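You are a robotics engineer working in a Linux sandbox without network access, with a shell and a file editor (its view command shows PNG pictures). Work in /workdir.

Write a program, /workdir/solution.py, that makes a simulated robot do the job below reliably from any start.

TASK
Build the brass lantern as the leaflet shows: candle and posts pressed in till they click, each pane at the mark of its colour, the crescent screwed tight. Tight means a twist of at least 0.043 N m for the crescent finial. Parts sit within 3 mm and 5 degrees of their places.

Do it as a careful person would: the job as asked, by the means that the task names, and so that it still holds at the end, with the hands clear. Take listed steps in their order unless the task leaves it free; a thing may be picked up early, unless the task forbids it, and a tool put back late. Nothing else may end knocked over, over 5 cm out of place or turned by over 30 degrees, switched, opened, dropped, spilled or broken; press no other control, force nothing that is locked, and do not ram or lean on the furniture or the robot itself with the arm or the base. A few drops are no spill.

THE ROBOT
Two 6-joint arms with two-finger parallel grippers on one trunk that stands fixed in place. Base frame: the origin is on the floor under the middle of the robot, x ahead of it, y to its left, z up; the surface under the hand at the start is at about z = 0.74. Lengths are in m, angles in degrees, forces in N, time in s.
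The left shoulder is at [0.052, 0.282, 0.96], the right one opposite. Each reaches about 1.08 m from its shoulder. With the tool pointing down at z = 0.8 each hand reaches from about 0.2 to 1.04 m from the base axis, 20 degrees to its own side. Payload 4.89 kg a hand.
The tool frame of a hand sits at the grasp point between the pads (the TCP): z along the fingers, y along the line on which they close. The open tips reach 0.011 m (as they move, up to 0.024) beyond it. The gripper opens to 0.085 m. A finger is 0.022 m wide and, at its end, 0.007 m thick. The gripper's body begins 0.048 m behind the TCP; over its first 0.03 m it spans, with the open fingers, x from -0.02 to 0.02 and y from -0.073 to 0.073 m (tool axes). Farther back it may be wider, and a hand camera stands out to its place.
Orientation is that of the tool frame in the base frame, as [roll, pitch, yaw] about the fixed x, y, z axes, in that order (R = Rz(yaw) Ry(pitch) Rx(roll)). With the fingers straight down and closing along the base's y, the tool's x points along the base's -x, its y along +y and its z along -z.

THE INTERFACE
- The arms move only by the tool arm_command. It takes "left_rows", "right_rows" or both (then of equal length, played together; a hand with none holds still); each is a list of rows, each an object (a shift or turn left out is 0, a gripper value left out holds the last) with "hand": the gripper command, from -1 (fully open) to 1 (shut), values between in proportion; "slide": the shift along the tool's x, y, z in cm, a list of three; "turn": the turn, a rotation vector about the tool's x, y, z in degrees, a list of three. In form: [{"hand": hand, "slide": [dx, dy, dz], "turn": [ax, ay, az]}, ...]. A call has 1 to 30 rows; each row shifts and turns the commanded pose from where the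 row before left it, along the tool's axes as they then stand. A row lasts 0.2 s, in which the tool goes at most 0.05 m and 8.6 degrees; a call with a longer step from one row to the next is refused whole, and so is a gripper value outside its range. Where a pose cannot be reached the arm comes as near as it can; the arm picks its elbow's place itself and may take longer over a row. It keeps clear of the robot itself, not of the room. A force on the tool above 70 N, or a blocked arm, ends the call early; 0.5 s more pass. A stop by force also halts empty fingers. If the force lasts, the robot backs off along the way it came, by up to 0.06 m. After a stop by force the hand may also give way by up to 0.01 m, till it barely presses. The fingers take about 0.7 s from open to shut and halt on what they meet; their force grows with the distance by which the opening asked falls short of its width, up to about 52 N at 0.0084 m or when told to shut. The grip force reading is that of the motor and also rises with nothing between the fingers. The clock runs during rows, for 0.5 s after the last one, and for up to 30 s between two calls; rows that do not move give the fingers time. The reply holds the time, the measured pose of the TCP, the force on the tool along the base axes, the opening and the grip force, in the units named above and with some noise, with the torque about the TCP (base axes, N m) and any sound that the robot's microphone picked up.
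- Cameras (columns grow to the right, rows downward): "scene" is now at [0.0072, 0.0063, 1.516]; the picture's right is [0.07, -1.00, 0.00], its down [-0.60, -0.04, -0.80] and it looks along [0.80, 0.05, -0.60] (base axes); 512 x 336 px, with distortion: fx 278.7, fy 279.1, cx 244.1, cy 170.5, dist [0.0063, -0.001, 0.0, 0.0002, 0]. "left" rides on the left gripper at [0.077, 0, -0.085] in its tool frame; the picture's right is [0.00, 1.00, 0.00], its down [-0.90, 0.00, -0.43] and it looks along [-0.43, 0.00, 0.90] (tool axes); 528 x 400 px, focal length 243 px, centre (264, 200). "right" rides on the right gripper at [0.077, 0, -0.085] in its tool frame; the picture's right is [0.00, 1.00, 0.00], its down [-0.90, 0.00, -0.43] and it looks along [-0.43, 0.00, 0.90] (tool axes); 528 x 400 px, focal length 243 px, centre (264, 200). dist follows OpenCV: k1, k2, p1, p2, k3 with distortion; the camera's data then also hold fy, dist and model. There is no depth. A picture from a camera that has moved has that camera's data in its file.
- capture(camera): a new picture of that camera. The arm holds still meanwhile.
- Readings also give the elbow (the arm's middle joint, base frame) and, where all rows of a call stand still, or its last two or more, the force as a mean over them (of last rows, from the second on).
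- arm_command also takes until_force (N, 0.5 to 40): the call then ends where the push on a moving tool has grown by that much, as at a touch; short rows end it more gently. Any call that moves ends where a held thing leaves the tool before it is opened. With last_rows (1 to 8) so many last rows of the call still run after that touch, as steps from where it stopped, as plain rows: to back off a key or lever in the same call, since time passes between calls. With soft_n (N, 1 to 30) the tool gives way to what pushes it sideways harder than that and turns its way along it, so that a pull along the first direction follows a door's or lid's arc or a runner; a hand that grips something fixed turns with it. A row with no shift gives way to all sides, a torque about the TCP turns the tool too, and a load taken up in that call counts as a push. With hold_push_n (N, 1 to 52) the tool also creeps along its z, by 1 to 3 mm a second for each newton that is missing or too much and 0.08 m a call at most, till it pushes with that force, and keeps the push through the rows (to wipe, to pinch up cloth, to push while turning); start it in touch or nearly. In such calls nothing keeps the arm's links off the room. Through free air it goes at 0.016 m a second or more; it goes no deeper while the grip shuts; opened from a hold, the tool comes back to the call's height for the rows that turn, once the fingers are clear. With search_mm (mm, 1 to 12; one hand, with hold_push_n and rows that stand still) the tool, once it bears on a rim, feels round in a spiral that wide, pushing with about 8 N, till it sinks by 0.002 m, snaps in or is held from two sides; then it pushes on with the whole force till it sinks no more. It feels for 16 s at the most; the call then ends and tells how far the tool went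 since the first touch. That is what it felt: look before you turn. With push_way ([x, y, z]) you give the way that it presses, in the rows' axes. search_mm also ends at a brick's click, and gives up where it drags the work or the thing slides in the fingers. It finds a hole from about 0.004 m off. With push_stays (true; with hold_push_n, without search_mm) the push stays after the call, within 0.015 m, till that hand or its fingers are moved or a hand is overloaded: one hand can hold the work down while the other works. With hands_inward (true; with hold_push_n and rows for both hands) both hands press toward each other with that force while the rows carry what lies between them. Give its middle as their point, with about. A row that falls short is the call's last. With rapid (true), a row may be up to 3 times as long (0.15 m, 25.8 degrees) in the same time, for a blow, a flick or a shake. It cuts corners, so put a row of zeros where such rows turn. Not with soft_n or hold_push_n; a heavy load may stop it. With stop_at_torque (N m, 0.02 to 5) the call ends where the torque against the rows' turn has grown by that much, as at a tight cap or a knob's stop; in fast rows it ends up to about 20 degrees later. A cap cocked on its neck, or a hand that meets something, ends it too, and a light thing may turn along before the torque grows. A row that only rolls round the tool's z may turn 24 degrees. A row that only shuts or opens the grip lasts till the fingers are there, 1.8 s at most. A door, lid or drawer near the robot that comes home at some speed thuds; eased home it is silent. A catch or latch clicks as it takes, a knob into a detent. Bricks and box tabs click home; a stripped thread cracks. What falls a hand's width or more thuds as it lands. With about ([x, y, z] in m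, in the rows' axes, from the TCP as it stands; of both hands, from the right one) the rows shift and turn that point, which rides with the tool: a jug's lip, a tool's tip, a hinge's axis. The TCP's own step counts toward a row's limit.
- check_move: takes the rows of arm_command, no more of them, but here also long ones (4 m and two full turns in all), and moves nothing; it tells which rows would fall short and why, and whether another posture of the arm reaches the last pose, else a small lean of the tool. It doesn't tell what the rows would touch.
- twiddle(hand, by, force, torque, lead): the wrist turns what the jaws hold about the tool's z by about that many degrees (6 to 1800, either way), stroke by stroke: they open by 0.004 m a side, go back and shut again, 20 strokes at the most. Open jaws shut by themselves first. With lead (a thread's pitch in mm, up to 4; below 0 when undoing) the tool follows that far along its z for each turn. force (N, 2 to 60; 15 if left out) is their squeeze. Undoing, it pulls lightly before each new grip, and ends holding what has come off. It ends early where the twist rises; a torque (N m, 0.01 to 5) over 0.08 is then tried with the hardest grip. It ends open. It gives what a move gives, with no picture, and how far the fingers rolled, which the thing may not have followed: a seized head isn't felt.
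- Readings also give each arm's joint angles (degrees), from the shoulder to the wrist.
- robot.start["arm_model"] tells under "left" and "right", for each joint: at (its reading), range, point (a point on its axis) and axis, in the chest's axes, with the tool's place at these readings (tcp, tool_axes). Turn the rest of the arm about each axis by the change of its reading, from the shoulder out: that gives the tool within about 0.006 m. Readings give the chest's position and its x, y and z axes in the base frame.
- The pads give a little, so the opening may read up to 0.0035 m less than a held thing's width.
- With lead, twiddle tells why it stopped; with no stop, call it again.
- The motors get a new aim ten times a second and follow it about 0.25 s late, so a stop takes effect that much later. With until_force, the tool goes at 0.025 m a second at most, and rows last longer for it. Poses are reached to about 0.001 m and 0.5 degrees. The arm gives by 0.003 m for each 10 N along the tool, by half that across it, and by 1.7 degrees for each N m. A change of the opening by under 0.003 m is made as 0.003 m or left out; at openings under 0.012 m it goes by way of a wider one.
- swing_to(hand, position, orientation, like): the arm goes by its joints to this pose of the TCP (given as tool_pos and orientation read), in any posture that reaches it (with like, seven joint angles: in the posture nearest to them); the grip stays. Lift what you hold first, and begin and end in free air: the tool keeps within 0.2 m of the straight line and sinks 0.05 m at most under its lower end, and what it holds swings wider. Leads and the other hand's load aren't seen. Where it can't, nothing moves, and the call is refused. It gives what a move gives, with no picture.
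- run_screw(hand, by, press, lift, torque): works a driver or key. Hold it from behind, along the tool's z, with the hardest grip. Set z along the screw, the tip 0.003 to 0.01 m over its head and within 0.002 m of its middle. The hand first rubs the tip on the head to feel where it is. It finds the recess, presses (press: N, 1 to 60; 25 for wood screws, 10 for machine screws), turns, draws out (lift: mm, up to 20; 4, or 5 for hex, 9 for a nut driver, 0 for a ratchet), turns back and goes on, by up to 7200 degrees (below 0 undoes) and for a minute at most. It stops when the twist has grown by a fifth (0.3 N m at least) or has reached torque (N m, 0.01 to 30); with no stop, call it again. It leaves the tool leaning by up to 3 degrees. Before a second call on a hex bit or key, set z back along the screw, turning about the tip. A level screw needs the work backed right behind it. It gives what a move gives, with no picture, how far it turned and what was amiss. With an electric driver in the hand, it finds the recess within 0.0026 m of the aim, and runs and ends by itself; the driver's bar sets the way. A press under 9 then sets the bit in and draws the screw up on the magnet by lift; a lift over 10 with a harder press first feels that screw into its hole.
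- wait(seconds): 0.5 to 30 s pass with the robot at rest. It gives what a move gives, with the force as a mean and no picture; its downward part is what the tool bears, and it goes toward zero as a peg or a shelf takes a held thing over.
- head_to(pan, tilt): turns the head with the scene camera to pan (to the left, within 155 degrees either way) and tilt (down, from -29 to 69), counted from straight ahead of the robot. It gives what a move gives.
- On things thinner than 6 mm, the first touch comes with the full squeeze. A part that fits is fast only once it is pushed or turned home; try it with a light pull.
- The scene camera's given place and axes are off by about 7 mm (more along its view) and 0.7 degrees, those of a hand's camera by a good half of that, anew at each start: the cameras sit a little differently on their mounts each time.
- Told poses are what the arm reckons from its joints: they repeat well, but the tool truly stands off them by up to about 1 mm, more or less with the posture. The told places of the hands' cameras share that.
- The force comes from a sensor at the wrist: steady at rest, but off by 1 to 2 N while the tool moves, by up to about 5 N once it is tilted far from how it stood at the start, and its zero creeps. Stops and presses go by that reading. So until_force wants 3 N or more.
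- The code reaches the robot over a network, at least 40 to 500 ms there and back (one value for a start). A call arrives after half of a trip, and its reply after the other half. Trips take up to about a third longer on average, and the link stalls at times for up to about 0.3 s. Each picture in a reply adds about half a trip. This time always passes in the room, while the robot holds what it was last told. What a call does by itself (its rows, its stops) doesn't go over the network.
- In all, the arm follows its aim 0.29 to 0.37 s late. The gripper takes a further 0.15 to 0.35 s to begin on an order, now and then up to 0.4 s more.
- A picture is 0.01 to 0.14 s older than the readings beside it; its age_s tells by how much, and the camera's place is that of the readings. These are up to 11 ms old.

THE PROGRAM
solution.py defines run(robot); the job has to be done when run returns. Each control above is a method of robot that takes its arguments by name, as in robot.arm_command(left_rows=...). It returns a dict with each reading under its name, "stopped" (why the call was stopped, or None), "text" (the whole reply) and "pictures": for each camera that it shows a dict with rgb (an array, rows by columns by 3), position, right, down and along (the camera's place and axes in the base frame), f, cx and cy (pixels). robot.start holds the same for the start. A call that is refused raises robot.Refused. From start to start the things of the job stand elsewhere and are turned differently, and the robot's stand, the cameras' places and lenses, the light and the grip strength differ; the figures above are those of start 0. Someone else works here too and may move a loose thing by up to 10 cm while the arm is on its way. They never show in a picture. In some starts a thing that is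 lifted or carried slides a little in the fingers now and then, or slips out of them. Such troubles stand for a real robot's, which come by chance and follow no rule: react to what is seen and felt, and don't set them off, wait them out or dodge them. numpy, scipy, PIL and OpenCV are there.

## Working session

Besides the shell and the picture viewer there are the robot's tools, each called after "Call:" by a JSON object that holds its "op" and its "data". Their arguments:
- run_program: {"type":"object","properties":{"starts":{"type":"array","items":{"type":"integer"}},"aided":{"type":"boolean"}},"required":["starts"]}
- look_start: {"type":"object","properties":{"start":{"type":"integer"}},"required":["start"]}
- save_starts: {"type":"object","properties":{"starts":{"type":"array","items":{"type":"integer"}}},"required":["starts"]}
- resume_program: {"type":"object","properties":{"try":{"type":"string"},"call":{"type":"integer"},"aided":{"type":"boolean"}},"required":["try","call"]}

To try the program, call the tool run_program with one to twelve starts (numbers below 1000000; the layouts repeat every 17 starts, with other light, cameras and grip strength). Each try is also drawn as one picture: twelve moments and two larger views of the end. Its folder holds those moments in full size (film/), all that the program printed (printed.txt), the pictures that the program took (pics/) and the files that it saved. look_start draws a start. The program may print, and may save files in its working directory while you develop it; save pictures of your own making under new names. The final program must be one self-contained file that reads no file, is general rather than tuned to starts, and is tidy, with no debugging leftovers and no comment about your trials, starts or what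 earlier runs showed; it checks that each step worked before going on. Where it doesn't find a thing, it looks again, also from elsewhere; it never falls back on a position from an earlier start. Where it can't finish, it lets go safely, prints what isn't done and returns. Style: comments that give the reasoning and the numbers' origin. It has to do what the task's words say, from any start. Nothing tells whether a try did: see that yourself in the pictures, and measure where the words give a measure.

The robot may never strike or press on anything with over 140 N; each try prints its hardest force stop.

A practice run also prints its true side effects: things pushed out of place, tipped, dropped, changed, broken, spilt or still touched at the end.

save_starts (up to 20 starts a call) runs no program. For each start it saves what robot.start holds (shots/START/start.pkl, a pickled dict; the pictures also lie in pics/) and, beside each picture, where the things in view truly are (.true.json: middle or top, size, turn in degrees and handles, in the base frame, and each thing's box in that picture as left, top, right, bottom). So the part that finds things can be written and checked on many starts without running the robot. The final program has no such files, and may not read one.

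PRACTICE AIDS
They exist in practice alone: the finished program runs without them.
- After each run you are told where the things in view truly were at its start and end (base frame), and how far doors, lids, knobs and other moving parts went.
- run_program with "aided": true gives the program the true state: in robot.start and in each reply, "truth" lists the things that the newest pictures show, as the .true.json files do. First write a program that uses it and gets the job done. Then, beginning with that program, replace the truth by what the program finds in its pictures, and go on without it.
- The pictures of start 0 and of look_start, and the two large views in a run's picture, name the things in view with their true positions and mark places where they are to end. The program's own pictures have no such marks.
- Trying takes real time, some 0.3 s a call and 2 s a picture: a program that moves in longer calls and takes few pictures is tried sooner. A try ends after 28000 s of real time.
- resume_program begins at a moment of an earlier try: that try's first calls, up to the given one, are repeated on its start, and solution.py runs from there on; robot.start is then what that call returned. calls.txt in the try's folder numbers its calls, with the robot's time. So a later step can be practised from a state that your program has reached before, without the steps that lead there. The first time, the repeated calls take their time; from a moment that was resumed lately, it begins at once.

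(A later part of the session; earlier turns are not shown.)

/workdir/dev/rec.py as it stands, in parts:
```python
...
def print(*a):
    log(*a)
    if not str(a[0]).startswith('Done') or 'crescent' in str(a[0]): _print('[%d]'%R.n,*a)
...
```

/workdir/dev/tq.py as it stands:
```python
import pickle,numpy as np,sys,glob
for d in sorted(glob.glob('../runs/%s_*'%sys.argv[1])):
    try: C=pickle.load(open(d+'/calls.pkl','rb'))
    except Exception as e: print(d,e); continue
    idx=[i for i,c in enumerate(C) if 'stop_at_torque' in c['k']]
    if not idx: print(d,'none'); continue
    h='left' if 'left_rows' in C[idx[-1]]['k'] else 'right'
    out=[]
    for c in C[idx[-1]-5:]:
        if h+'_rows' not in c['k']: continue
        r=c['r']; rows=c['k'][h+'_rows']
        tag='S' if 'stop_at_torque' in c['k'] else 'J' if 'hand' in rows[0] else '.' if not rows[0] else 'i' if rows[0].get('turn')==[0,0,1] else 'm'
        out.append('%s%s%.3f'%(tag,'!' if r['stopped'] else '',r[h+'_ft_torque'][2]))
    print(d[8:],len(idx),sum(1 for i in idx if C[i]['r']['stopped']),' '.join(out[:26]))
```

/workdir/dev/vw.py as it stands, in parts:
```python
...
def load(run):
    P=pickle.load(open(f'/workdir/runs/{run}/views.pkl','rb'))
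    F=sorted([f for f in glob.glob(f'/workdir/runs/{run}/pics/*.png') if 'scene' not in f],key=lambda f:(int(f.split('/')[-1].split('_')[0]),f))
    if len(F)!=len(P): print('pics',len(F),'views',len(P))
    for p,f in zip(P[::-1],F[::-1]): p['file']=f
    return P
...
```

Call:
{"op": "run_program", "data": {"starts": [138,155,122,126,131,135,133,134,127,125,124,119], "aided": true}}

```text
start 138: the program ran to its end; ended at 1490 s after 731 calls; force stops 0; side effects: none; picture: runs/029_start138/film.png
truly, at the start (base frame, m): lantern base middle [0.843, -0.029, 0.754], turned -114.0 degrees; red pane middle [0.888, -0.204, 0.798], turned -82.0 degrees; green pane middle [0.969, -0.324, 0.798], turned -82.0 degrees; blue pane middle [0.897, -0.269, 0.798], turned -82.0 degrees; red pane middle [0.96, -0.26, 0.798], turned -82.0 degrees; green pane middle [0.906, -0.333, 0.798], turned -82.0 degrees; blue pane middle [0.952, -0.196, 0.798], turned -82.0 degrees; lantern crown middle [1.016, 0.137, 0.747], turned -87.0 degrees; lantern dome middle [1.003, -0.039, 0.781], turned -98.0 degrees; battery candle middle [0.855, 0.162, 0.758], turned -85.0 degrees; lantern post middle [0.845, 0.368, 0.806], turned -80.0 degrees; lantern post middle [0.854, 0.314, 0.806], turned -80.0 degrees; lantern post middle [0.864, 0.259, 0.806], turned -80.0 degrees; lantern post middle [0.9, 0.378, 0.806], turned -80.0 degrees; lantern post middle [0.91, 0.324, 0.806], turned -80.0 degrees; lantern post middle [0.919, 0.269, 0.806], turned -80.0 degrees
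truly, at the end (base frame, m): lantern base middle [0.701, 0.082, 0.754], turned -115.0 degrees; red pane middle [0.706, 0.032, 0.802], turned -175.0 degrees; green pane middle [0.656, 0.104, 0.802], turned 65.0 degrees; blue pane middle [0.661, 0.052, 0.802], turned -55.0 degrees; lantern crown middle [0.701, 0.082, 0.855], turned -116.0 degrees; lantern dome middle [0.701, 0.082, 0.896], turned -118.0 degrees; lantern post middle [0.677, 0.029, 0.811], turned -115.0 degrees; lantern post middle [0.644, 0.077, 0.811], turned -117.0 degrees; lantern post middle [0.735, 0.034, 0.811], turned -84.0 degrees; lantern post middle [0.668, 0.13, 0.811], turned -117.0 degrees; lantern post middle [0.726, 0.134, 0.811], turned -85.0 degrees; crescent finial middle [0.702, 0.082, 0.952], turned -59.0 degrees; drilled block middle [0.882, 0.319, 0.752], turned -80.0 degrees
[427] Trying again: the pane had to be moved to where it can be gripped well.
[478] Trying again: the pane had to be moved to where it can be gripped well.
[534] Trying again: the pane had to be moved to where it can be gripped well.
[729] Done: crescent.

start 155: the program ran to its end; ended at 1422 s after 726 calls; force stops 0; side effects: none; picture: runs/029_start155/film.png
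truly, at the start (base frame, m): lantern base middle [0.843, -0.029, 0.754], turned -114.0 degrees; red pane middle [0.888, -0.204, 0.798], turned -82.0 degrees; green pane middle [0.969, -0.324, 0.798], turned -82.0 degrees; blue pane middle [0.897, -0.269, 0.798], turned -82.0 degrees; red pane middle [0.96, -0.26, 0.798], turned -82.0 degrees; green pane middle [0.906, -0.333, 0.798], turned -82.0 degrees; blue pane middle [0.952, -0.196, 0.798], turned -82.0 degrees; lantern crown middle [1.016, 0.137, 0.747], turned -87.0 degrees; lantern dome middle [1.003, -0.039, 0.781], turned -98.0 degrees; battery candle middle [0.855, 0.162, 0.758], turned -85.0 degrees; lantern post middle [0.845, 0.368, 0.806], turned -80.0 degrees; lantern post middle [0.854, 0.314, 0.806], turned -80.0 degrees; lantern post middle [0.864, 0.259, 0.806], turned -80.0 degrees; lantern post middle [0.9, 0.378, 0.806], turned -80.0 degrees; lantern post middle [0.91, 0.324, 0.806], turned -80.0 degrees; lantern post middle [0.919, 0.269, 0.806], turned -80.0 degrees
truly, at the end (base frame, m): lantern base middle [0.723, 0.06, 0.754], turned -115.0 degrees; red pane middle [0.729, 0.011, 0.802], turned -175.0 degrees; green pane middle [0.678, 0.081, 0.802], turned 66.0 degrees; blue pane middle [0.682, 0.032, 0.802], turned -55.0 degrees; lantern crown middle [0.723, 0.06, 0.855], turned -115.0 degrees; lantern dome middle [0.723, 0.06, 0.896], turned -117.0 degrees; battery candle middle [0.723, 0.06, 0.784], turned 129.0 degrees; lantern post middle [0.699, 0.008, 0.811], turned -113.0 degrees; lantern post middle [0.665, 0.055, 0.811], turned -116.0 degrees; lantern post middle [0.757, 0.013, 0.811], turned -83.0 degrees; lantern post middle [0.69, 0.108, 0.811], turned -117.0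 degrees; lantern post middle [0.748, 0.113, 0.811], turned -84.0 degrees; crescent finial middle [0.723, 0.06, 0.952], turned -59.0 degrees; drilled block middle [0.882, 0.319, 0.752], turned -80.0 degrees
[414] Trying again: the pane had to be moved to where it can be gripped well.
[468] Trying again: the pane had to be moved to where it can be gripped well.
[523] Trying again: the pane had to be moved to where it can be gripped well.
[724] Done: crescent.

start 122: the program ran to its end; ended at 1439 s after 651 calls; force stops 0; side effects: none; picture: runs/029_start122/film.png
truly, at the start (base frame, m): lantern base middle [0.91, -0.183, 0.754], turned 81.0 degrees; red pane middle [0.89, -0.376, 0.798], turned -111.0 degrees; green pane middle [0.904, -0.52, 0.798], turned -111.0 degrees; blue pane middle [0.867, -0.436, 0.798], turned -111.0 degrees; red pane middle [0.927, -0.459, 0.798], turned -111.0 degrees; green pane middle [0.844, -0.497, 0.798], turned -111.0 degrees; blue pane middle [0.95, -0.398, 0.798], turned -111.0 degrees; lantern crown middle [0.989, 0.031, 0.747], turned -94.0 degrees; lantern dome middle [1.056, -0.123, 0.781], turned 84.0 degrees; battery candle middle [0.697, -0.098, 0.758], turned -121.0 degrees; lantern post middle [0.785, 0.188, 0.806], turned -93.0 degrees; lantern post middle [0.783, 0.133, 0.806], turned -93.0 degrees; lantern post middle [0.78, 0.078, 0.806], turned -93.0 degrees; lantern post middle [0.841, 0.186, 0.806], turned -93.0 degrees; lantern post middle [0.839, 0.131, 0.806], turned -93.0 degrees; lantern post middle [0.836, 0.076, 0.806], turned -93.0 degrees
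truly, at the end (base frame, m): lantern base middle [0.62, 0.061, 0.754], turned 74.0 degrees; red pane middle [0.631, 0.012, 0.802], turned 14.0 degrees; green pane middle [0.571, 0.075, 0.802], turned -106.0 degrees; blue pane middle [0.584, 0.026, 0.802], turned -46.0 degrees; lantern crown middle [0.62, 0.061, 0.855], turned -107.0 degrees; lantern dome middle [0.62, 0.061, 0.896], turned 71.0 degrees; lantern post middle [0.58, 0.103, 0.811], turned -74.0 degrees; lantern post middle [0.603, 0.006, 0.811], turned -77.0 degrees; lantern post middle [0.563, 0.048, 0.811], turned -75.0 degrees; lantern post middle [0.636, 0.117, 0.811], turned -78.0 degrees; lantern post middle [0.66, 0.019, 0.811], turned -105.0 degrees; crescent finial middle [0.62, 0.061, 0.952], turned -79.0 degrees; drilled block middle [0.811, 0.132, 0.752], turned -93.0 degrees
[649] Done: crescent.

start 126: the program ran to its end; ended at 1545 s after 684 calls; force stops 0; side effects: none; picture: runs/029_start126/film.png
truly, at the start (base frame, m): lantern base middle [0.913, -0.179, 0.754], turned -145.0 degrees; red pane middle [0.847, -0.369, 0.798], turned -90.0 degrees; green pane middle [0.912, -0.498, 0.798], turned -90.0 degrees; blue pane middle [0.848, -0.434, 0.798], turned -90.0 degrees; red pane middle [0.912, -0.433, 0.798], turned -90.0 degrees; green pane middle [0.848, -0.499, 0.798], turned -90.0 degrees; blue pane middle [0.911, -0.368, 0.798], turned -90.0 degrees; lantern crown middle [1.005, 0.018, 0.747], turned -90.0 degrees; lantern dome middle [0.734, -0.165, 0.781], turned -165.0 degrees; battery candle middle [0.897, 0.077, 0.758], turned -75.0 degrees; lantern post middle [0.73, 0.108, 0.806], turned -94.0 degrees; lantern post middle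 [0.727, 0.053, 0.806], turned -94.0 degrees; lantern post middle [0.724, -0.002, 0.806], turned -94.0 degrees; lantern post middle [0.786, 0.104, 0.806], turned -94.0 degrees; lantern post middle [0.783, 0.049, 0.806], turned -94.0 degrees; lantern post middle [0.779, -0.006, 0.806], turned -94.0 degrees
truly, at the end (base frame, m): lantern base middle [0.68, -0.151, 0.754], turned -146.0 degrees; blue pane middle [0.63, -0.156, 0.802], turned -86.0 degrees; red pane middle [0.659, -0.197, 0.802], turned -26.0 degrees; green pane middle [0.651, -0.108, 0.802], turned -146.0 degrees; lantern crown middle [0.68, -0.151, 0.855], turned -87.0 degrees; lantern dome middle [0.68, -0.151, 0.896], turned 151.0 degrees; lantern post middle [0.732, -0.177, 0.811], turned -85.0 degrees; lantern post middle [0.632, -0.184, 0.811], turned -117.0 degrees; lantern post middle [0.684, -0.209, 0.811], turned -116.0 degrees; lantern post middle [0.728, -0.119, 0.811], turned -116.0 degrees; lantern post middle [0.628, -0.126, 0.811], turned -116.0 degrees; crescent finial middle [0.68, -0.151, 0.952], turned 19.0 degrees; grooved block middle [0.88, -0.433, 0.753], turned -90.0 degrees; drilled block middle [0.755, 0.051, 0.752], turned -94.0 degrees
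[528] Trying again: the crown can't be made out in the hand.
[682] Done: crescent.

start 131: the program ran to its end; ended at 1320 s after 669 calls; force stops 0; side effects: none; picture: runs/029_start131/film.png
truly, at the start (base frame, m): lantern base middle [0.885, -0.02, 0.754], turned -90.0 degrees; red pane middle [0.846, -0.174, 0.798], turned -109.0 degrees; green pane middle [0.865, -0.318, 0.798], turned -109.0 degrees; blue pane middle [0.825, -0.236, 0.798], turned -109.0 degrees; red pane middle [0.886, -0.256, 0.798], turned -109.0 degrees; green pane middle [0.804, -0.297, 0.798], turned -109.0 degrees; blue pane middle [0.907, -0.195, 0.798], turned -109.0 degrees; lantern crown middle [1.013, 0.113, 0.747], turned -93.0 degrees; lantern dome middle [1.027, -0.194, 0.781], turned 3.0 degrees; battery candle middle [0.756, 0.118, 0.758], turned -16.0 degrees; lantern post middle [0.907, 0.364, 0.806], turned -100.0 degrees; lantern post middle [0.898, 0.31, 0.806], turned -100.0 degrees; lantern post middle [0.888, 0.256, 0.806], turned -100.0 degrees; lantern post middle [0.962, 0.354, 0.806], turned -100.0 degrees; lantern post middle [0.953, 0.3, 0.806], turned -100.0 degrees; lantern post middle [0.943, 0.246, 0.806], turned -100.0 degrees
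truly, at the end (base frame, m): lantern base middle [0.639, -0.13, 0.754], turned -90.0 degrees; red pane middle [0.616, -0.087, 0.802], turned 30.0 degrees; blue pane middle [0.615, -0.173, 0.802], turned 150.0 degrees; red pane middle [0.665, -0.173, 0.802], turned -150.0 degrees; green pane middle [0.589, -0.13, 0.802], turned -90.0 degrees; lantern crown middle [0.639, -0.129, 0.855], turned -91.0 degrees; lantern dome middle [0.639, -0.129, 0.896], turned 27.0 degrees; lantern post middle [0.589, -0.1, 0.811], turned -119.0 degrees; lantern post middle [0.639, -0.188, 0.811], turned -120.0 degrees; lantern post middle [0.589, -0.158, 0.811], turned -94.0 degrees; lantern post middle [0.639, -0.072, 0.811], turned -152.0 degrees; lantern post middle [0.689, -0.159, 0.811], turned -118.0 degrees; crescent finial middle [0.639, -0.129, 0.952], turned -63.0 degrees; grooved block middle [0.855, -0.246, 0.753], turned -109.0 degrees
[667] Done: crescent.

start 135: the program ran to its end; ended at 1516 s after 759 calls; force stops 0; side effects: none; picture: runs/029_start135/film.png
truly, at the start (base frame, m): lantern base middle [0.767, 0.018, 0.754], turned 7.0 degrees; red pane middle [0.884, -0.129, 0.798], turned -89.0 degrees; green pane middle [0.95, -0.258, 0.798], turned -89.0 degrees; blue pane middle [0.885, -0.194, 0.798], turned -89.0 degrees; red pane middle [0.949, -0.193, 0.798], turned -89.0 degrees; green pane middle [0.886, -0.259, 0.798], turned -89.0 degrees; blue pane middle [0.948, -0.128, 0.798], turned -89.0 degrees; lantern crown middle [1.007, 0.234, 0.747], turned -89.0 degrees; lantern dome middle [0.973, -0.01, 0.781], turned 157.0 degrees; battery candle middle [0.846, 0.148, 0.758], turned 111.0 degrees; lantern post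 middle [0.749, 0.437, 0.806], turned -83.0 degrees; lantern post middle [0.756, 0.382, 0.806], turned -83.0 degrees; lantern post middle [0.763, 0.328, 0.806], turned -83.0 degrees; lantern post middle [0.805, 0.444, 0.806], turned -83.0 degrees; lantern post middle [0.812, 0.389, 0.806], turned -83.0 degrees; lantern post middle [0.819, 0.335, 0.806], turned -83.0 degrees
truly, at the end (base frame, m): lantern base middle [0.702, -0.003, 0.754], turned 7.0 degrees; red pane middle [0.66, -0.034, 0.802], turned 127.0 degrees; green pane middle [0.708, -0.053, 0.802], turned 7.0 degrees; blue pane middle [0.656, 0.017, 0.802], turned -113.0 degrees; green pane middle [0.694, 0.047, 0.802], turned -173.0 degrees; lantern crown middle [0.702, -0.003, 0.855], turned -53.0 degrees; lantern dome middle [0.702, -0.003, 0.896], turned 125.0 degrees; battery candle middle [0.702, -0.003, 0.784], turned -24.0 degrees; lantern post middle [0.679, -0.057, 0.811], turned -112.0 degrees; lantern post middle [0.737, -0.049, 0.811], turned -114.0 degrees; lantern post middle [0.644, -0.011, 0.811], turned -49.0 degrees; lantern post middle [0.666, 0.043, 0.811], turned -83.0 degrees; lantern post middle [0.724, 0.051, 0.811], turned -82.0 degrees; crescent finial middle [0.702, -0.003, 0.952], turned -25.0 degrees; drilled block middle [0.784, 0.386, 0.752], turned -83.0 degrees
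[68] Trying again: the candle isn't where it was.
[210] Trying again: the post slipped out of the left hand.
[391] Trying again: the pane slipped out of the right hand.
[757] Done: crescent.

start 133: the program ran to its end; ended at 1531 s after 768 calls; force stops 0; side effects: none; picture: runs/029_start133/film.png
truly, at the start (base frame, m): lantern base middle [0.863, -0.06, 0.754], turned -94.0 degrees; red pane middle [0.719, -0.314, 0.798], turned -73.0 degrees; green pane middle [0.819, -0.419, 0.798], turned -73.0 degrees; blue pane middle [0.739, -0.376, 0.798], turned -73.0 degrees; red pane middle [0.8, -0.357, 0.798], turned -73.0 degrees; green pane middle [0.758, -0.438, 0.798], turned -73.0 degrees; blue pane middle [0.78, -0.295, 0.798], turned -73.0 degrees; lantern crown middle [0.998, 0.132, 0.747], turned -98.0 degrees; lantern dome middle [1.01, -0.309, 0.781], turned 148.0 degrees; battery candle middle [0.736, 0.021, 0.758], turned -174.0 degrees; lantern post middle [0.828, 0.277, 0.806], turned -118.0 degrees; lantern post middle [0.802, 0.229, 0.806], turned -118.0 degrees; lantern post middle [0.776, 0.18, 0.806], turned -118.0 degrees; lantern post middle [0.878, 0.251, 0.806], turned -118.0 degrees; lantern post middle [0.852, 0.202, 0.806], turned -118.0 degrees; lantern post middle [0.826, 0.154, 0.806], turned -118.0 degrees
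truly, at the end (base frame, m): lantern base middle [0.702, -0.109, 0.754], turned -100.0 degrees; red pane middle [0.684, -0.06, 0.802], turned -160.0 degrees; green pane middle [0.653, -0.101, 0.802], turned -100.0 degrees; blue pane middle [0.67, -0.147, 0.802], turned -40.0 degrees; lantern crown middle [0.702, -0.109, 0.855], turned -101.0 degrees; lantern dome middle [0.702, -0.109, 0.896], turned 137.0 degrees; lantern post middle [0.658, -0.071, 0.811], turned 156.0 degrees; lantern post middle [0.647, -0.128, 0.811], turned 169.0 degrees; lantern post middle [0.692, -0.166, 0.811], turned 170.0 degrees; lantern post middle [0.712, -0.052, 0.811], turned -101.0 degrees; crescent finial middle [0.702, -0.109, 0.952], turned -74.0 degrees; grooved block middle [0.769, -0.367, 0.753], turned -73.0 degrees; drilled block middle [0.827, 0.216, 0.752], turned -118.0 degrees
[249] Trying again: the post slipped out of the left hand.
[394] Trying again: the pane slipped out of the right hand.
[766] Done: crescent.

start 134: the program ran to its end; ended at 1476 s after 739 calls; force stops 0; side effects: none; picture: runs/029_start134/film.png
truly, at the start (base frame, m): lantern base middle [0.752, -0.037, 0.754], turned 85.0 degrees; red pane middle [0.706, -0.225, 0.798], turned -58.0 degrees; green pane middle [0.828, -0.302, 0.798], turned -58.0 degrees; blue pane middle [0.74, -0.281, 0.798], turned -58.0 degrees; red pane middle [0.794, -0.247, 0.798], turned -58.0 degrees; green pane middle [0.774, -0.336, 0.798], turned -58.0 degrees; blue pane middle [0.76, -0.192, 0.798], turned -58.0 degrees; lantern crown middle [0.956, 0.071, 0.747], turned 174.0 degrees; lantern dome middle [0.938, -0.264, 0.781], turned -99.0 degrees; battery candle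 middle [0.716, 0.123, 0.758], turned 101.0 degrees; lantern post middle [0.763, 0.35, 0.806], turned -120.0 degrees; lantern post middle [0.736, 0.302, 0.806], turned -120.0 degrees; lantern post middle [0.709, 0.254, 0.806], turned -120.0 degrees; lantern post middle [0.812, 0.322, 0.806], turned -120.0 degrees; lantern post middle [0.785, 0.274, 0.806], turned -120.0 degrees; lantern post middle [0.757, 0.226, 0.806], turned -120.0 degrees
truly, at the end (base frame, m): lantern base middle [0.702, -0.024, 0.754], turned 85.0 degrees; red pane middle [0.681, 0.021, 0.802], turned -155.0 degrees; red pane middle [0.724, -0.068, 0.802], turned 25.0 degrees; green pane middle [0.652, -0.02, 0.802], turned -95.0 degrees; blue pane middle [0.675, -0.066, 0.802], turned -35.0 degrees; lantern crown middle [0.703, -0.024, 0.855], turned 144.0 degrees; lantern dome middle [0.703, -0.024, 0.896], turned -98.0 degrees; lantern post middle [0.655, 0.009, 0.811], turned -168.0 degrees; lantern post middle [0.65, -0.049, 0.811], turned 177.0 degrees; lantern post middle [0.698, -0.082, 0.811], turned 160.0 degrees; lantern post middle [0.707, 0.033, 0.811], turned -155.0 degrees; lantern post middle [0.75, -0.057, 0.811], turned -154.0 degrees; crescent finial middle [0.703, -0.024, 0.952], turned -68.0 degrees; drilled block middle [0.76, 0.288, 0.752], turned -120.0 degrees; grooved block middle [0.767, -0.264, 0.753], turned -58.0 degrees
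[472] Trying again: the pane didn't go in.
[737] Done: crescent.

start 127: the program ran to its end; ended at 1275 s after 661 calls; force stops 0; side effects: none; picture: runs/029_start127/film.png
truly, at the start (base frame, m): lantern base middle [0.882, -0.037, 0.754], turned 102.0 degrees; red pane middle [0.782, -0.187, 0.798], turned -98.0 degrees; green pane middle [0.828, -0.324, 0.798], turned -98.0 degrees; blue pane middle [0.773, -0.251, 0.798], turned -98.0 degrees; red pane middle [0.837, -0.26, 0.798], turned -98.0 degrees; green pane middle [0.765, -0.316, 0.798], turned -98.0 degrees; blue pane middle [0.845, -0.195, 0.798], turned -98.0 degrees; lantern crown middle [1.019, 0.245, 0.747], turned -62.0 degrees; lantern dome middle [0.983, -0.313, 0.781], turned 118.0 degrees; battery candle middle [0.77, 0.147, 0.758], turned -74.0 degrees; lantern post middle [0.744, 0.339, 0.806], turned -57.0 degrees; lantern post middle [0.774, 0.293, 0.806], turned -57.0 degrees; lantern post middle [0.804, 0.247, 0.806], turned -57.0 degrees; lantern post middle [0.791, 0.369, 0.806], turned -57.0 degrees; lantern post middle [0.821, 0.323, 0.806], turned -57.0 degrees; lantern post middle [0.851, 0.278, 0.806], turned -57.0 degrees
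truly, at the end (base frame, m): lantern base middle [0.765, -0.003, 0.754], turned 102.0 degrees; red pane middle [0.731, 0.034, 0.802], turned -138.0 degrees; green pane middle [0.715, -0.012, 0.802], turned -78.0 degrees; blue pane middle [0.748, -0.05, 0.802], turned 161.0 degrees; lantern crown middle [0.765, -0.003, 0.855], turned -79.0 degrees; lantern dome middle [0.765, -0.003, 0.896], turned 159.0 degrees; lantern post middle [0.776, -0.06, 0.811], turned -49.0 degrees; lantern post middle [0.721, -0.042, 0.811], turned -48.0 degrees; lantern post middle [0.71, 0.015, 0.811], turned -48.0 degrees; lantern post middle [0.753, 0.054, 0.811], turned -79.0 degrees; crescent finial middle [0.765, -0.003, 0.952], turned -48.0 degrees; drilled block middle [0.797, 0.308, 0.752], turned -57.0 degrees; grooved block middle [0.805, -0.255, 0.753], turned -98.0 degrees
[659] Done: crescent.

start 125: the program ran to its end; ended at 1353 s after 681 calls; force stops 0; side effects: none; picture: runs/029_start125/film.png
truly, at the start (base frame, m): lantern base middle [0.847, -0.048, 0.754], turned -178.0 degrees; red pane middle [0.778, -0.257, 0.798], turned -114.0 degrees; green pane middle [0.783, -0.402, 0.798], turned -114.0 degrees; blue pane middle [0.751, -0.317, 0.798], turned -114.0 degrees; red pane middle [0.81, -0.343, 0.798], turned -114.0 degrees; green pane middle [0.725, -0.376, 0.798], turned -114.0 degrees; blue pane middle [0.837, -0.284, 0.798], turned -114.0 degrees; lantern crown middle [0.981, 0.14, 0.747], turned -79.0 degrees; lantern dome middle [0.985, -0.341, 0.781], turned -98.0 degrees; battery candle middle [0.753, 0.128, 0.758], turned -2.0 degrees; lantern post middle [0.724, 0.329, 0.806], turned -73.0 degrees; lantern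 post middle [0.74, 0.276, 0.806], turned -73.0 degrees; lantern post middle [0.756, 0.223, 0.806], turned -73.0 degrees; lantern post middle [0.777, 0.345, 0.806], turned -73.0 degrees; lantern post middle [0.793, 0.292, 0.806], turned -73.0 degrees; lantern post middle [0.81, 0.24, 0.806], turned -73.0 degrees
truly, at the end (base frame, m): lantern base middle [0.786, -0.003, 0.754], turned -180.0 degrees; green pane middle [0.787, -0.053, 0.802], turned 0.0 degrees; blue pane middle [0.743, 0.023, 0.802], turned -120.0 degrees; red pane middle [0.743, -0.027, 0.802], turned -60.0 degrees; lantern crown middle [0.786, -0.003, 0.855], turned -61.0 degrees; lantern dome middle [0.786, -0.003, 0.896], turned -63.0 degrees; battery candle middle [0.786, -0.003, 0.784], turned 121.0 degrees; lantern post middle [0.816, -0.053, 0.811], turned -90.0 degrees; lantern post middle [0.758, -0.053, 0.811], turned -91.0 degrees; lantern post middle [0.728, -0.003, 0.811], turned -88.0 degrees; lantern post middle [0.757, 0.047, 0.811], turned -88.0 degrees; crescent finial middle [0.786, -0.003, 0.952], turned -63.0 degrees; drilled block middle [0.767, 0.284, 0.752], turned -73.0 degrees; grooved block middle [0.781, -0.33, 0.753], turned -114.0 degrees
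[37] Trying again: the base isn't where it was.
[679] Done: crescent.

start 124: the program ran to its end; ended at 1303 s after 659 calls; force stops 0; side effects: none; picture: runs/029_start124/film.png
truly, at the start (base frame, m): lantern base middle [0.885, -0.07, 0.754], turned -90.0 degrees; red pane middle [0.778, -0.311, 0.798], turned -93.0 degrees; green pane middle [0.835, -0.445, 0.798], turned -93.0 degrees; blue pane middle [0.774, -0.376, 0.798], turned -93.0 degrees; red pane middle [0.838, -0.38, 0.798], turned -93.0 degrees; green pane middle [0.771, -0.441, 0.798], turned -93.0 degrees; blue pane middle [0.841, -0.315, 0.798], turned -93.0 degrees; lantern crown middle [1.017, 0.232, 0.747], turned -12.0 degrees; lantern dome middle [0.946, -0.403, 0.781], turned 149.0 degrees; battery candle middle [0.873, 0.065, 0.758], turned 50.0 degrees; lantern post middle [0.82, 0.323, 0.806], turned -107.0 degrees; lantern post middle [0.804, 0.27, 0.806], turned -107.0 degrees; lantern post middle [0.788, 0.218, 0.806], turned -107.0 degrees; lantern post middle [0.874, 0.306, 0.806], turned -107.0 degrees; lantern post middle [0.858, 0.254, 0.806], turned -107.0 degrees; lantern post middle [0.841, 0.201, 0.806], turned -107.0 degrees
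truly, at the end (base frame, m): lantern base middle [0.724, -0.023, 0.754], turned -97.0 degrees; red pane middle [0.703, 0.023, 0.802], turned -157.0 degrees; red pane middle [0.744, -0.069, 0.802], turned 23.0 degrees; green pane middle [0.674, -0.016, 0.802], turned -97.0 degrees; blue pane middle [0.695, -0.064, 0.802], turned -37.0 degrees; lantern crown middle [0.724, -0.023, 0.855], turned 22.0 degrees; lantern dome middle [0.724, -0.023, 0.896], turned 140.0 degrees; lantern post middle [0.77, -0.058, 0.811], turned -156.0 degrees; lantern post middle [0.67, -0.046, 0.811], turned -127.0 degrees; lantern post middle [0.717, -0.081, 0.811], turned -127.0 degrees; lantern post middle [0.731, 0.034, 0.811], turned -126.0 degrees; lantern post middle [0.777, 0.0, 0.811], turned -126.0 degrees; lantern post middle [0.677, 0.012, 0.811], turned -129.0 degrees; crescent finial middle [0.724, -0.023, 0.952], turned -70.0 degrees; grooved block middle [0.806, -0.378, 0.753], turned -93.0 degrees; drilled block middle [0.831, 0.262, 0.752], turned -107.0 degrees
[657] Done: crescent.

start 119: the program ran to its end; ended at 1244 s after 667 calls; force stops 0; side effects: none; picture: runs/029_start119/film.png
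truly, at the start (base frame, m): lantern base middle [0.859, -0.035, 0.754], turned -99.0 degrees; red pane middle [0.835, -0.198, 0.798], turned -95.0 degrees; green pane middle [0.888, -0.333, 0.798], turned -95.0 degrees; blue pane middle [0.83, -0.263, 0.798], turned -95.0 degrees; red pane middle [0.893, -0.268, 0.798], turned -95.0 degrees; green pane middle [0.824, -0.328, 0.798], turned -95.0 degrees; blue pane middle [0.899, -0.204, 0.798], turned -95.0 degrees; lantern crown middle [0.995, 0.154, 0.747], turned 96.0 degrees; lantern dome middle [1.006, -0.22, 0.781], turned 52.0 degrees; battery candle middle [0.801, 0.097, 0.758], turned -140.0 degrees; lantern post middle [0.798, 0.333, 0.806], turned -93.0 degrees; lantern post middle [0.795, 0.278, 0.806], turned -93.0 degrees; lantern post middle [0.793, 0.223, 0.806], turned -93.0 degrees; lantern post middle [0.854, 0.331, 0.806], turned -93.0 degrees; lantern post middle [0.851, 0.276, 0.806], turned -93.0 degrees; lantern post middle [0.849, 0.221, 0.806], turned -93.0 degrees
truly, at the end (base frame, m): lantern base middle [0.672, 0.049, 0.754], turned -103.0 degrees; red pane middle [0.687, 0.001, 0.802], turned 17.0 degrees; green pane middle [0.621, 0.06, 0.802], turned -103.0 degrees; blue pane middle [0.639, 0.012, 0.802], turned -43.0 degrees; lantern crown middle [0.672, 0.049, 0.855], turned 136.0 degrees; lantern dome middle [0.672, 0.049, 0.896], turned 74.0 degrees; battery candle middle [0.672, 0.049, 0.784], turned 110.0 degrees; lantern post middle [0.715, 0.01, 0.811], turned -133.0 degrees; lantern post middle [0.617, 0.032, 0.811], turned -101.0 degrees; lantern post middle [0.659, -0.007, 0.811], turned -104.0 degrees; lantern post middle [0.685, 0.106, 0.811], turned -102.0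 degrees; lantern post middle [0.63, 0.089, 0.811], turned -102.0 degrees; crescent finial middle [0.672, 0.049, 0.952], turned -76.0 degrees; drilled block middle [0.823, 0.278, 0.752], turned -92.0 degrees; grooved block middle [0.862, -0.266, 0.753], turned -95.0 degrees
[665] Done: crescent.
```

```bash
cd /workdir/dev && python tq.py 029; for d in ../runs/029_*; do echo "== $d snaps: $(python - <<EOF
import pickle
C=pickle.load(open('$d/calls.pkl','rb'))
print(sum('snap' in (c['r'].get('heard') or '') for c in C), sorted(set((c['r'].get('heard') or '') for c in C)))
EOF
)"; grep -h "STOP\|tight" $d/log.txt | cut -c1-170; done
```

```text
029_start119 13 1 S0.010 J0.000 m0.010 m0.020 J0.000 S!-0.050 i0.040 i0.040 i0.040 i0.030 i0.090 i0.080 i0.100 i0.060 i0.060 i0.080 i0.090 i0.220 J0.000 J0.010 m-0.010 m0.010
029_start122 13 1 S-0.020 J-0.020 m-0.020 m-0.020 J-0.020 S!-0.060 i-0.010 i-0.020 i0.010 i0.010 i0.040 i0.060 i0.290 J-0.040 J-0.030 m-0.050 m-0.010
029_start124 13 1 S0.010 J-0.010 m0.000 m0.000 J0.010 S!-0.060 i0.020 i0.020 i0.020 i0.080 i0.060 i0.220 J0.000 J0.000 m-0.010 m0.010
029_start125 13 1 S0.010 J0.030 m0.020 m0.020 J0.030 S!0.290 i0.490 J0.020 J0.030 m0.030 m0.020
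029_start126 14 1 S0.040 J0.040 m0.050 m0.040 J0.050 S!0.030 i0.190 J0.060 J0.050 m0.020 m0.040
029_start127 13 1 S0.010 J-0.010 m0.000 m-0.010 J-0.030 S!-0.050 i0.010 i0.020 i0.040 i0.060 i0.080 J0.000 J0.010 m-0.030 m-0.010
029_start131 13 1 S0.030 J0.000 m0.000 m-0.010 J0.000 S!-0.040 i0.030 i0.010 i0.030 i0.030 i0.080 i0.080 i0.070 i0.130 J0.000 J0.000 m-0.010 m0.000
029_start133 13 1 S0.020 J0.000 m0.010 m0.010 J0.010 S!-0.010 i0.020 i0.030 i0.060 i0.100 i0.220 J0.000 J0.000 m-0.010 m0.010
029_start134 13 1 S0.010 J0.010 m-0.010 m0.000 J0.000 S!-0.050 i0.050 i0.030 i0.040 i0.020 i0.060 i0.050 i0.070 i0.210 J0.010 J0.000 m0.000 m-0.010
029_start135 13 1 S0.000 J0.010 m0.010 m0.010 J0.020 S!0.000 i0.090 i0.170 J0.010 J0.010 m-0.010 m0.000
029_start138 13 1 S0.030 J0.020 m0.020 m0.040 J0.010 S!0.010 i0.030 i0.030 i0.040 i0.160 J0.010 J0.010 m0.000 m0.020
029_start155 13 1 S0.010 J0.010 m0.010 m0.010 J0.000 S!-0.060 i0.040 i0.040 i0.030 i0.030 i0.090 i0.080 i0.090 i0.090 i0.260 J0.010 J0.010 m0.010 m0.020
== ../runs/029_start119 snaps: 7 ['', 'snap']
[648 1213s] STOP stopped in row 11 (left hand): the torque grew by the amount asked; the commanded pose is now the measured one
[660 1231s]  tight True 0.22 0.0 0.9724
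== ../runs/029_start122 snaps: 7 ['', 'snap']
[637 1412s] STOP stopped in row 12 (left hand): the torque grew by the amount asked; the commanded pose is now the measured one
[644 1424s]  tight True 0.29 -0.02 0.9732
== ../runs/029_start124 snaps: 7 ['', 'snap']
[646 1279s] STOP stopped in row 11 (left hand): the torque grew by the amount asked; the commanded pose is now the measured one
[652 1289s]  tight True 0.22 0.01 0.973
== ../runs/029_start125 snaps: 7 ['', 'snap']
[673 1338s] STOP stopped in row 11 (left hand): the torque grew by the amount asked; the commanded pose is now the measured one
[674 1339s]  tight True 0.49 0.03 0.9727
== ../runs/029_start126 snaps: 7 ['', 'snap']
[676 1524s] STOP stopped in row 18 (left hand): the torque grew by the amount asked; the commanded pose is now the measured one
[677 1526s]  tight True 0.19 0.05 0.9726
== ../runs/029_start127 snaps: 7 ['', 'snap']
[649 1255s] STOP stopped in row 8 (left hand): the torque grew by the amount asked; the commanded pose is now the measured one
[654 1262s]  tight True 0.08 -0.03 0.9728
== ../runs/029_start131 snaps: 7 ['', 'snap']
[654 1294s] STOP stopped in row 9 (left hand): the torque grew by the amount asked; the commanded pose is now the measured one
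[662 1306s]  tight True 0.13 0.0 0.9724
== ../runs/029_start133 snaps: 7 ['', 'snap']
[249 484s] STOP stopped in row 21 (left hand): the held thing left the tool; the commanded pose is now the measured one
[394 749s] STOP stopped in row 16 (right hand): the held thing left the tool; the commanded pose is now the measured one
[756 1509s] STOP stopped in row 11 (left hand): the torque grew by the amount asked; the commanded pose is now the measured one
[761 1517s]  tight True 0.22 0.01 0.9733
== ../runs/029_start134 snaps: 7 ['', 'snap']
[724 1449s] STOP stopped in row 11 (left hand): the torque grew by the amount asked; the commanded pose is now the measured one
[732 1462s]  tight True 0.21 0.0 0.9719
== ../runs/029_start135 snaps: 7 ['', 'snap']
[210 400s] STOP stopped in row 15 (left hand): the held thing left the tool; the commanded pose is now the measured one
[391 729s] STOP stopped in row 13 (right hand): the held thing left the tool; the commanded pose is now the measured one
[750 1500s] STOP stopped in row 12 (right hand): the torque grew by the amount asked; the commanded pose is now the measured one
[752 1503s]  tight True 0.17 0.02 0.9688
== ../runs/029_start138 snaps: 7 ['', 'snap']
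[720 1470s] STOP stopped in row 10 (left hand): the torque grew by the amount asked; the commanded pose is now the measured one
[724 1476s]  tight True 0.16 0.01 0.9724
== ../runs/029_start155 snaps: 7 ['', 'snap']
[710 1394s] STOP stopped in row 10 (left hand): the torque grew by the amount asked; the commanded pose is now the measured one
[719 1408s]  tight True 0.26 0.0 0.9724
```

```bash
cd /workdir && grep -n -B6 -A6 "Trying again" runs/029_start126/log.txt | cut -c1-260; echo ----; grep -n -B6 -A8 "Trying again" runs/029_start134/log.txt | cut -c1-330
```

```text
85-[510 1103s]  press (np.True_, False) start [-0.3  0.3] (0.6 -0.2 0.5|1 -0 3) (0.6 -0.2 0.5|1 0 3)
86-[515 1110s]  check pane [[('pane', 72, 0.34), ('base', 1118, 0.56)]] truth (array([-0.1, -0.9,  0.6]), 0)
87-[515 1110s] Done: panes.
88-[515 1110s] cpu 139 mem 186
89-[523 1129s] pick crown left tilt 36 w 26.1 [] F [-1.4  0.1  0.1]
90-[528 1151s]  measure False rough [-0.  0. -0. -0. -0. -0.] base [-0.   0.9  0.5] 229/0.34 229/0.35 236/0.11 217/0.07 230/0.35 236/0.29 244/0.17 187/0.07 227/0.09 253/0.06 [('base', 783, 0.47)] truth (array([ 1.1, -0.4, -0.1]), 1)
91:[528 1151s] Trying again: the crown can't be made out in the hand.
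92-[532 1166s]  measure True rough [0.1 0.5 0.  0.4 0.3 0.8] base [-0.1 -0.3 -0.1] 330/0.48 330/0.48 332/0.35 323/0.11 330/0.47 328/0.48 339/0.14 296/0.12 342/0.13 323/0.05 [('base', 919, 0.42)] truth (array([ 0.7, -0.6, -0.1]), 1)
93-[536 1176s]  measure True fine [ 0.2 -0.2 -0.3  0.1  0.1  0.2] base [0.3 0.2 0.1] 287/0.42 [('base', 788, 0.49)] truth (array([ 1.2, -1.1,  0.2]), 0)
94-[543 1192s]  press (np.True_, False) start [0.4 0.5] (-0.1 0.5 -0.0|1 -1 3)
95-[548 1199s]  check crown [[('crown', 346, 0.64), ('base', 684, 0.59)]] truth (array([ 0.7, -0.6,  0.4]), 0)
96-[548 1199s] Done: crown.
97-[548 1199s] cpu 167 mem 186
----
74-[440 870s]  press (np.True_, False) start [0.3 0.2] (-0.0 0.3 0.1|0 -1 4) (-0.0 0.2 0.1|0 -1 4)
75-[445 877s]  check pane [[('pane', 27, 0.95), ('base', 739, 0.66)]] truth (array([-0.3, -0.3,  0.5]), 0)
76-[452 890s] pick pane right tilt 0 w 4.3 [] F [ 0.1 -0.4 -1. ]
77-[456 902s]  measure True rough [-0.3 -0.1 -1.  -0.   0.5  0.2] base [-0.8  0.8 -0.4] 143/0.70 141/0.67 142/0.67 137/0.48 159/0.69 142/0.68 152/0.60 139/0.47 84/0.18 163/0.24 [('base', 1211, 0.6)] truth (array([0.4, 0.1, 0.8]), 0)
78-[460 912s]  measure True fine [-1.9 -0.   0.1 -0.   0.4  0. ] base [ 0.2 -0.3  0.1] 57/0.50 [('base', 1017, 0.56)] truth (array([-0.6, -0.3,  1.2]), 1)
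79-[470 928s]  press (False, False) start [-0.1  0.2] (-0.0 0.2 14.5|-1 -0 5) (-0.4 0.3 14.5|-0 -0 6) (0.1 -0.2 14.5|-1 0 8) (-0.1 0.1 14.5|-0 0 10) (0.1 0.2 14.4|-1 0 6)
80:[472 931s] Trying again: the pane didn't go in.
81-[476 936s]  measure True rough [ 0.6  0.2  0.9  0.1 -0.6 -0. ] base [ 0.3  0.3 -0. ] 141/0.65 140/0.69 141/0.62 133/0.49 142/0.66 140/0.69 157/0.60 138/0.48 92/0.20 157/0.24 [('base', 1181, 0.62)] truth (array([-1. , -0.5,  0.1]), 1)
82-[480 946s]  measure True fine [-0.8  0.   0.3  0.   0.3  0. ] base [-0.3 -0.2  0.1] 76/0.46 [('base', 1021, 0.56)] truth (array([-1.2, -1.2, -0.2]), 1)
83-[491 964s]  press (False, False) start [0.2 0.5] (-0.2 0.3 15.6|0 0 4) (-0.2 0.5 15.6|0 -0 6) (-0.1 -0.0 15.6|-0 1 8) (0.1 0.3 15.5|-1 -0 10) (-0.1 0.4 15.5|-0 -0 6)
84-[502 979s]  press (False, False) start [ 0.2 -0.5] (-0.2 0.1 15.7|-1 1 4) (-0.6 0.4 15.7|-0 -0 6) (-0.6 0.6 15.7|-0 -0 8) (-0.7 0.1 15.7|-0 1 6)
85-[514 997s]  press (False, False) start [-0.3 -0. ] (0.5 0.1 15.6|0 -1 4) (0.6 0.1 15.5|0 -1 6) (0.2 0.1 15.6|1 -1 8) (0.6 0.3 15.5|0 -1 10) (0.6 0.2 15.5|-0 -1 6)
86-[526 1014s]  press (False, False) start [1.  0.4] (0.2 0.3 16.0|1 -1 3) (0.1 0.0 16.0|1 0 5) (0.3 0.4 15.9|-0 -1 7) (0.3 0.1 15.9|0 0 9) (0.1 -0.1 16.0|0 -0 5)
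87-[535 1029s]  press (np.True_, False) start [0.2 0.8] (-0.2 -0.2 0.2|-1 -1 5) (-0.1 -0.2 0.2|-1 -1 5)
88-[540 1036s]  check pane [[('pane', 61, 0.68), ('base', 1003, 0.61)]] truth (array([ 0.4, -0.9,  0.6]), 2)
```

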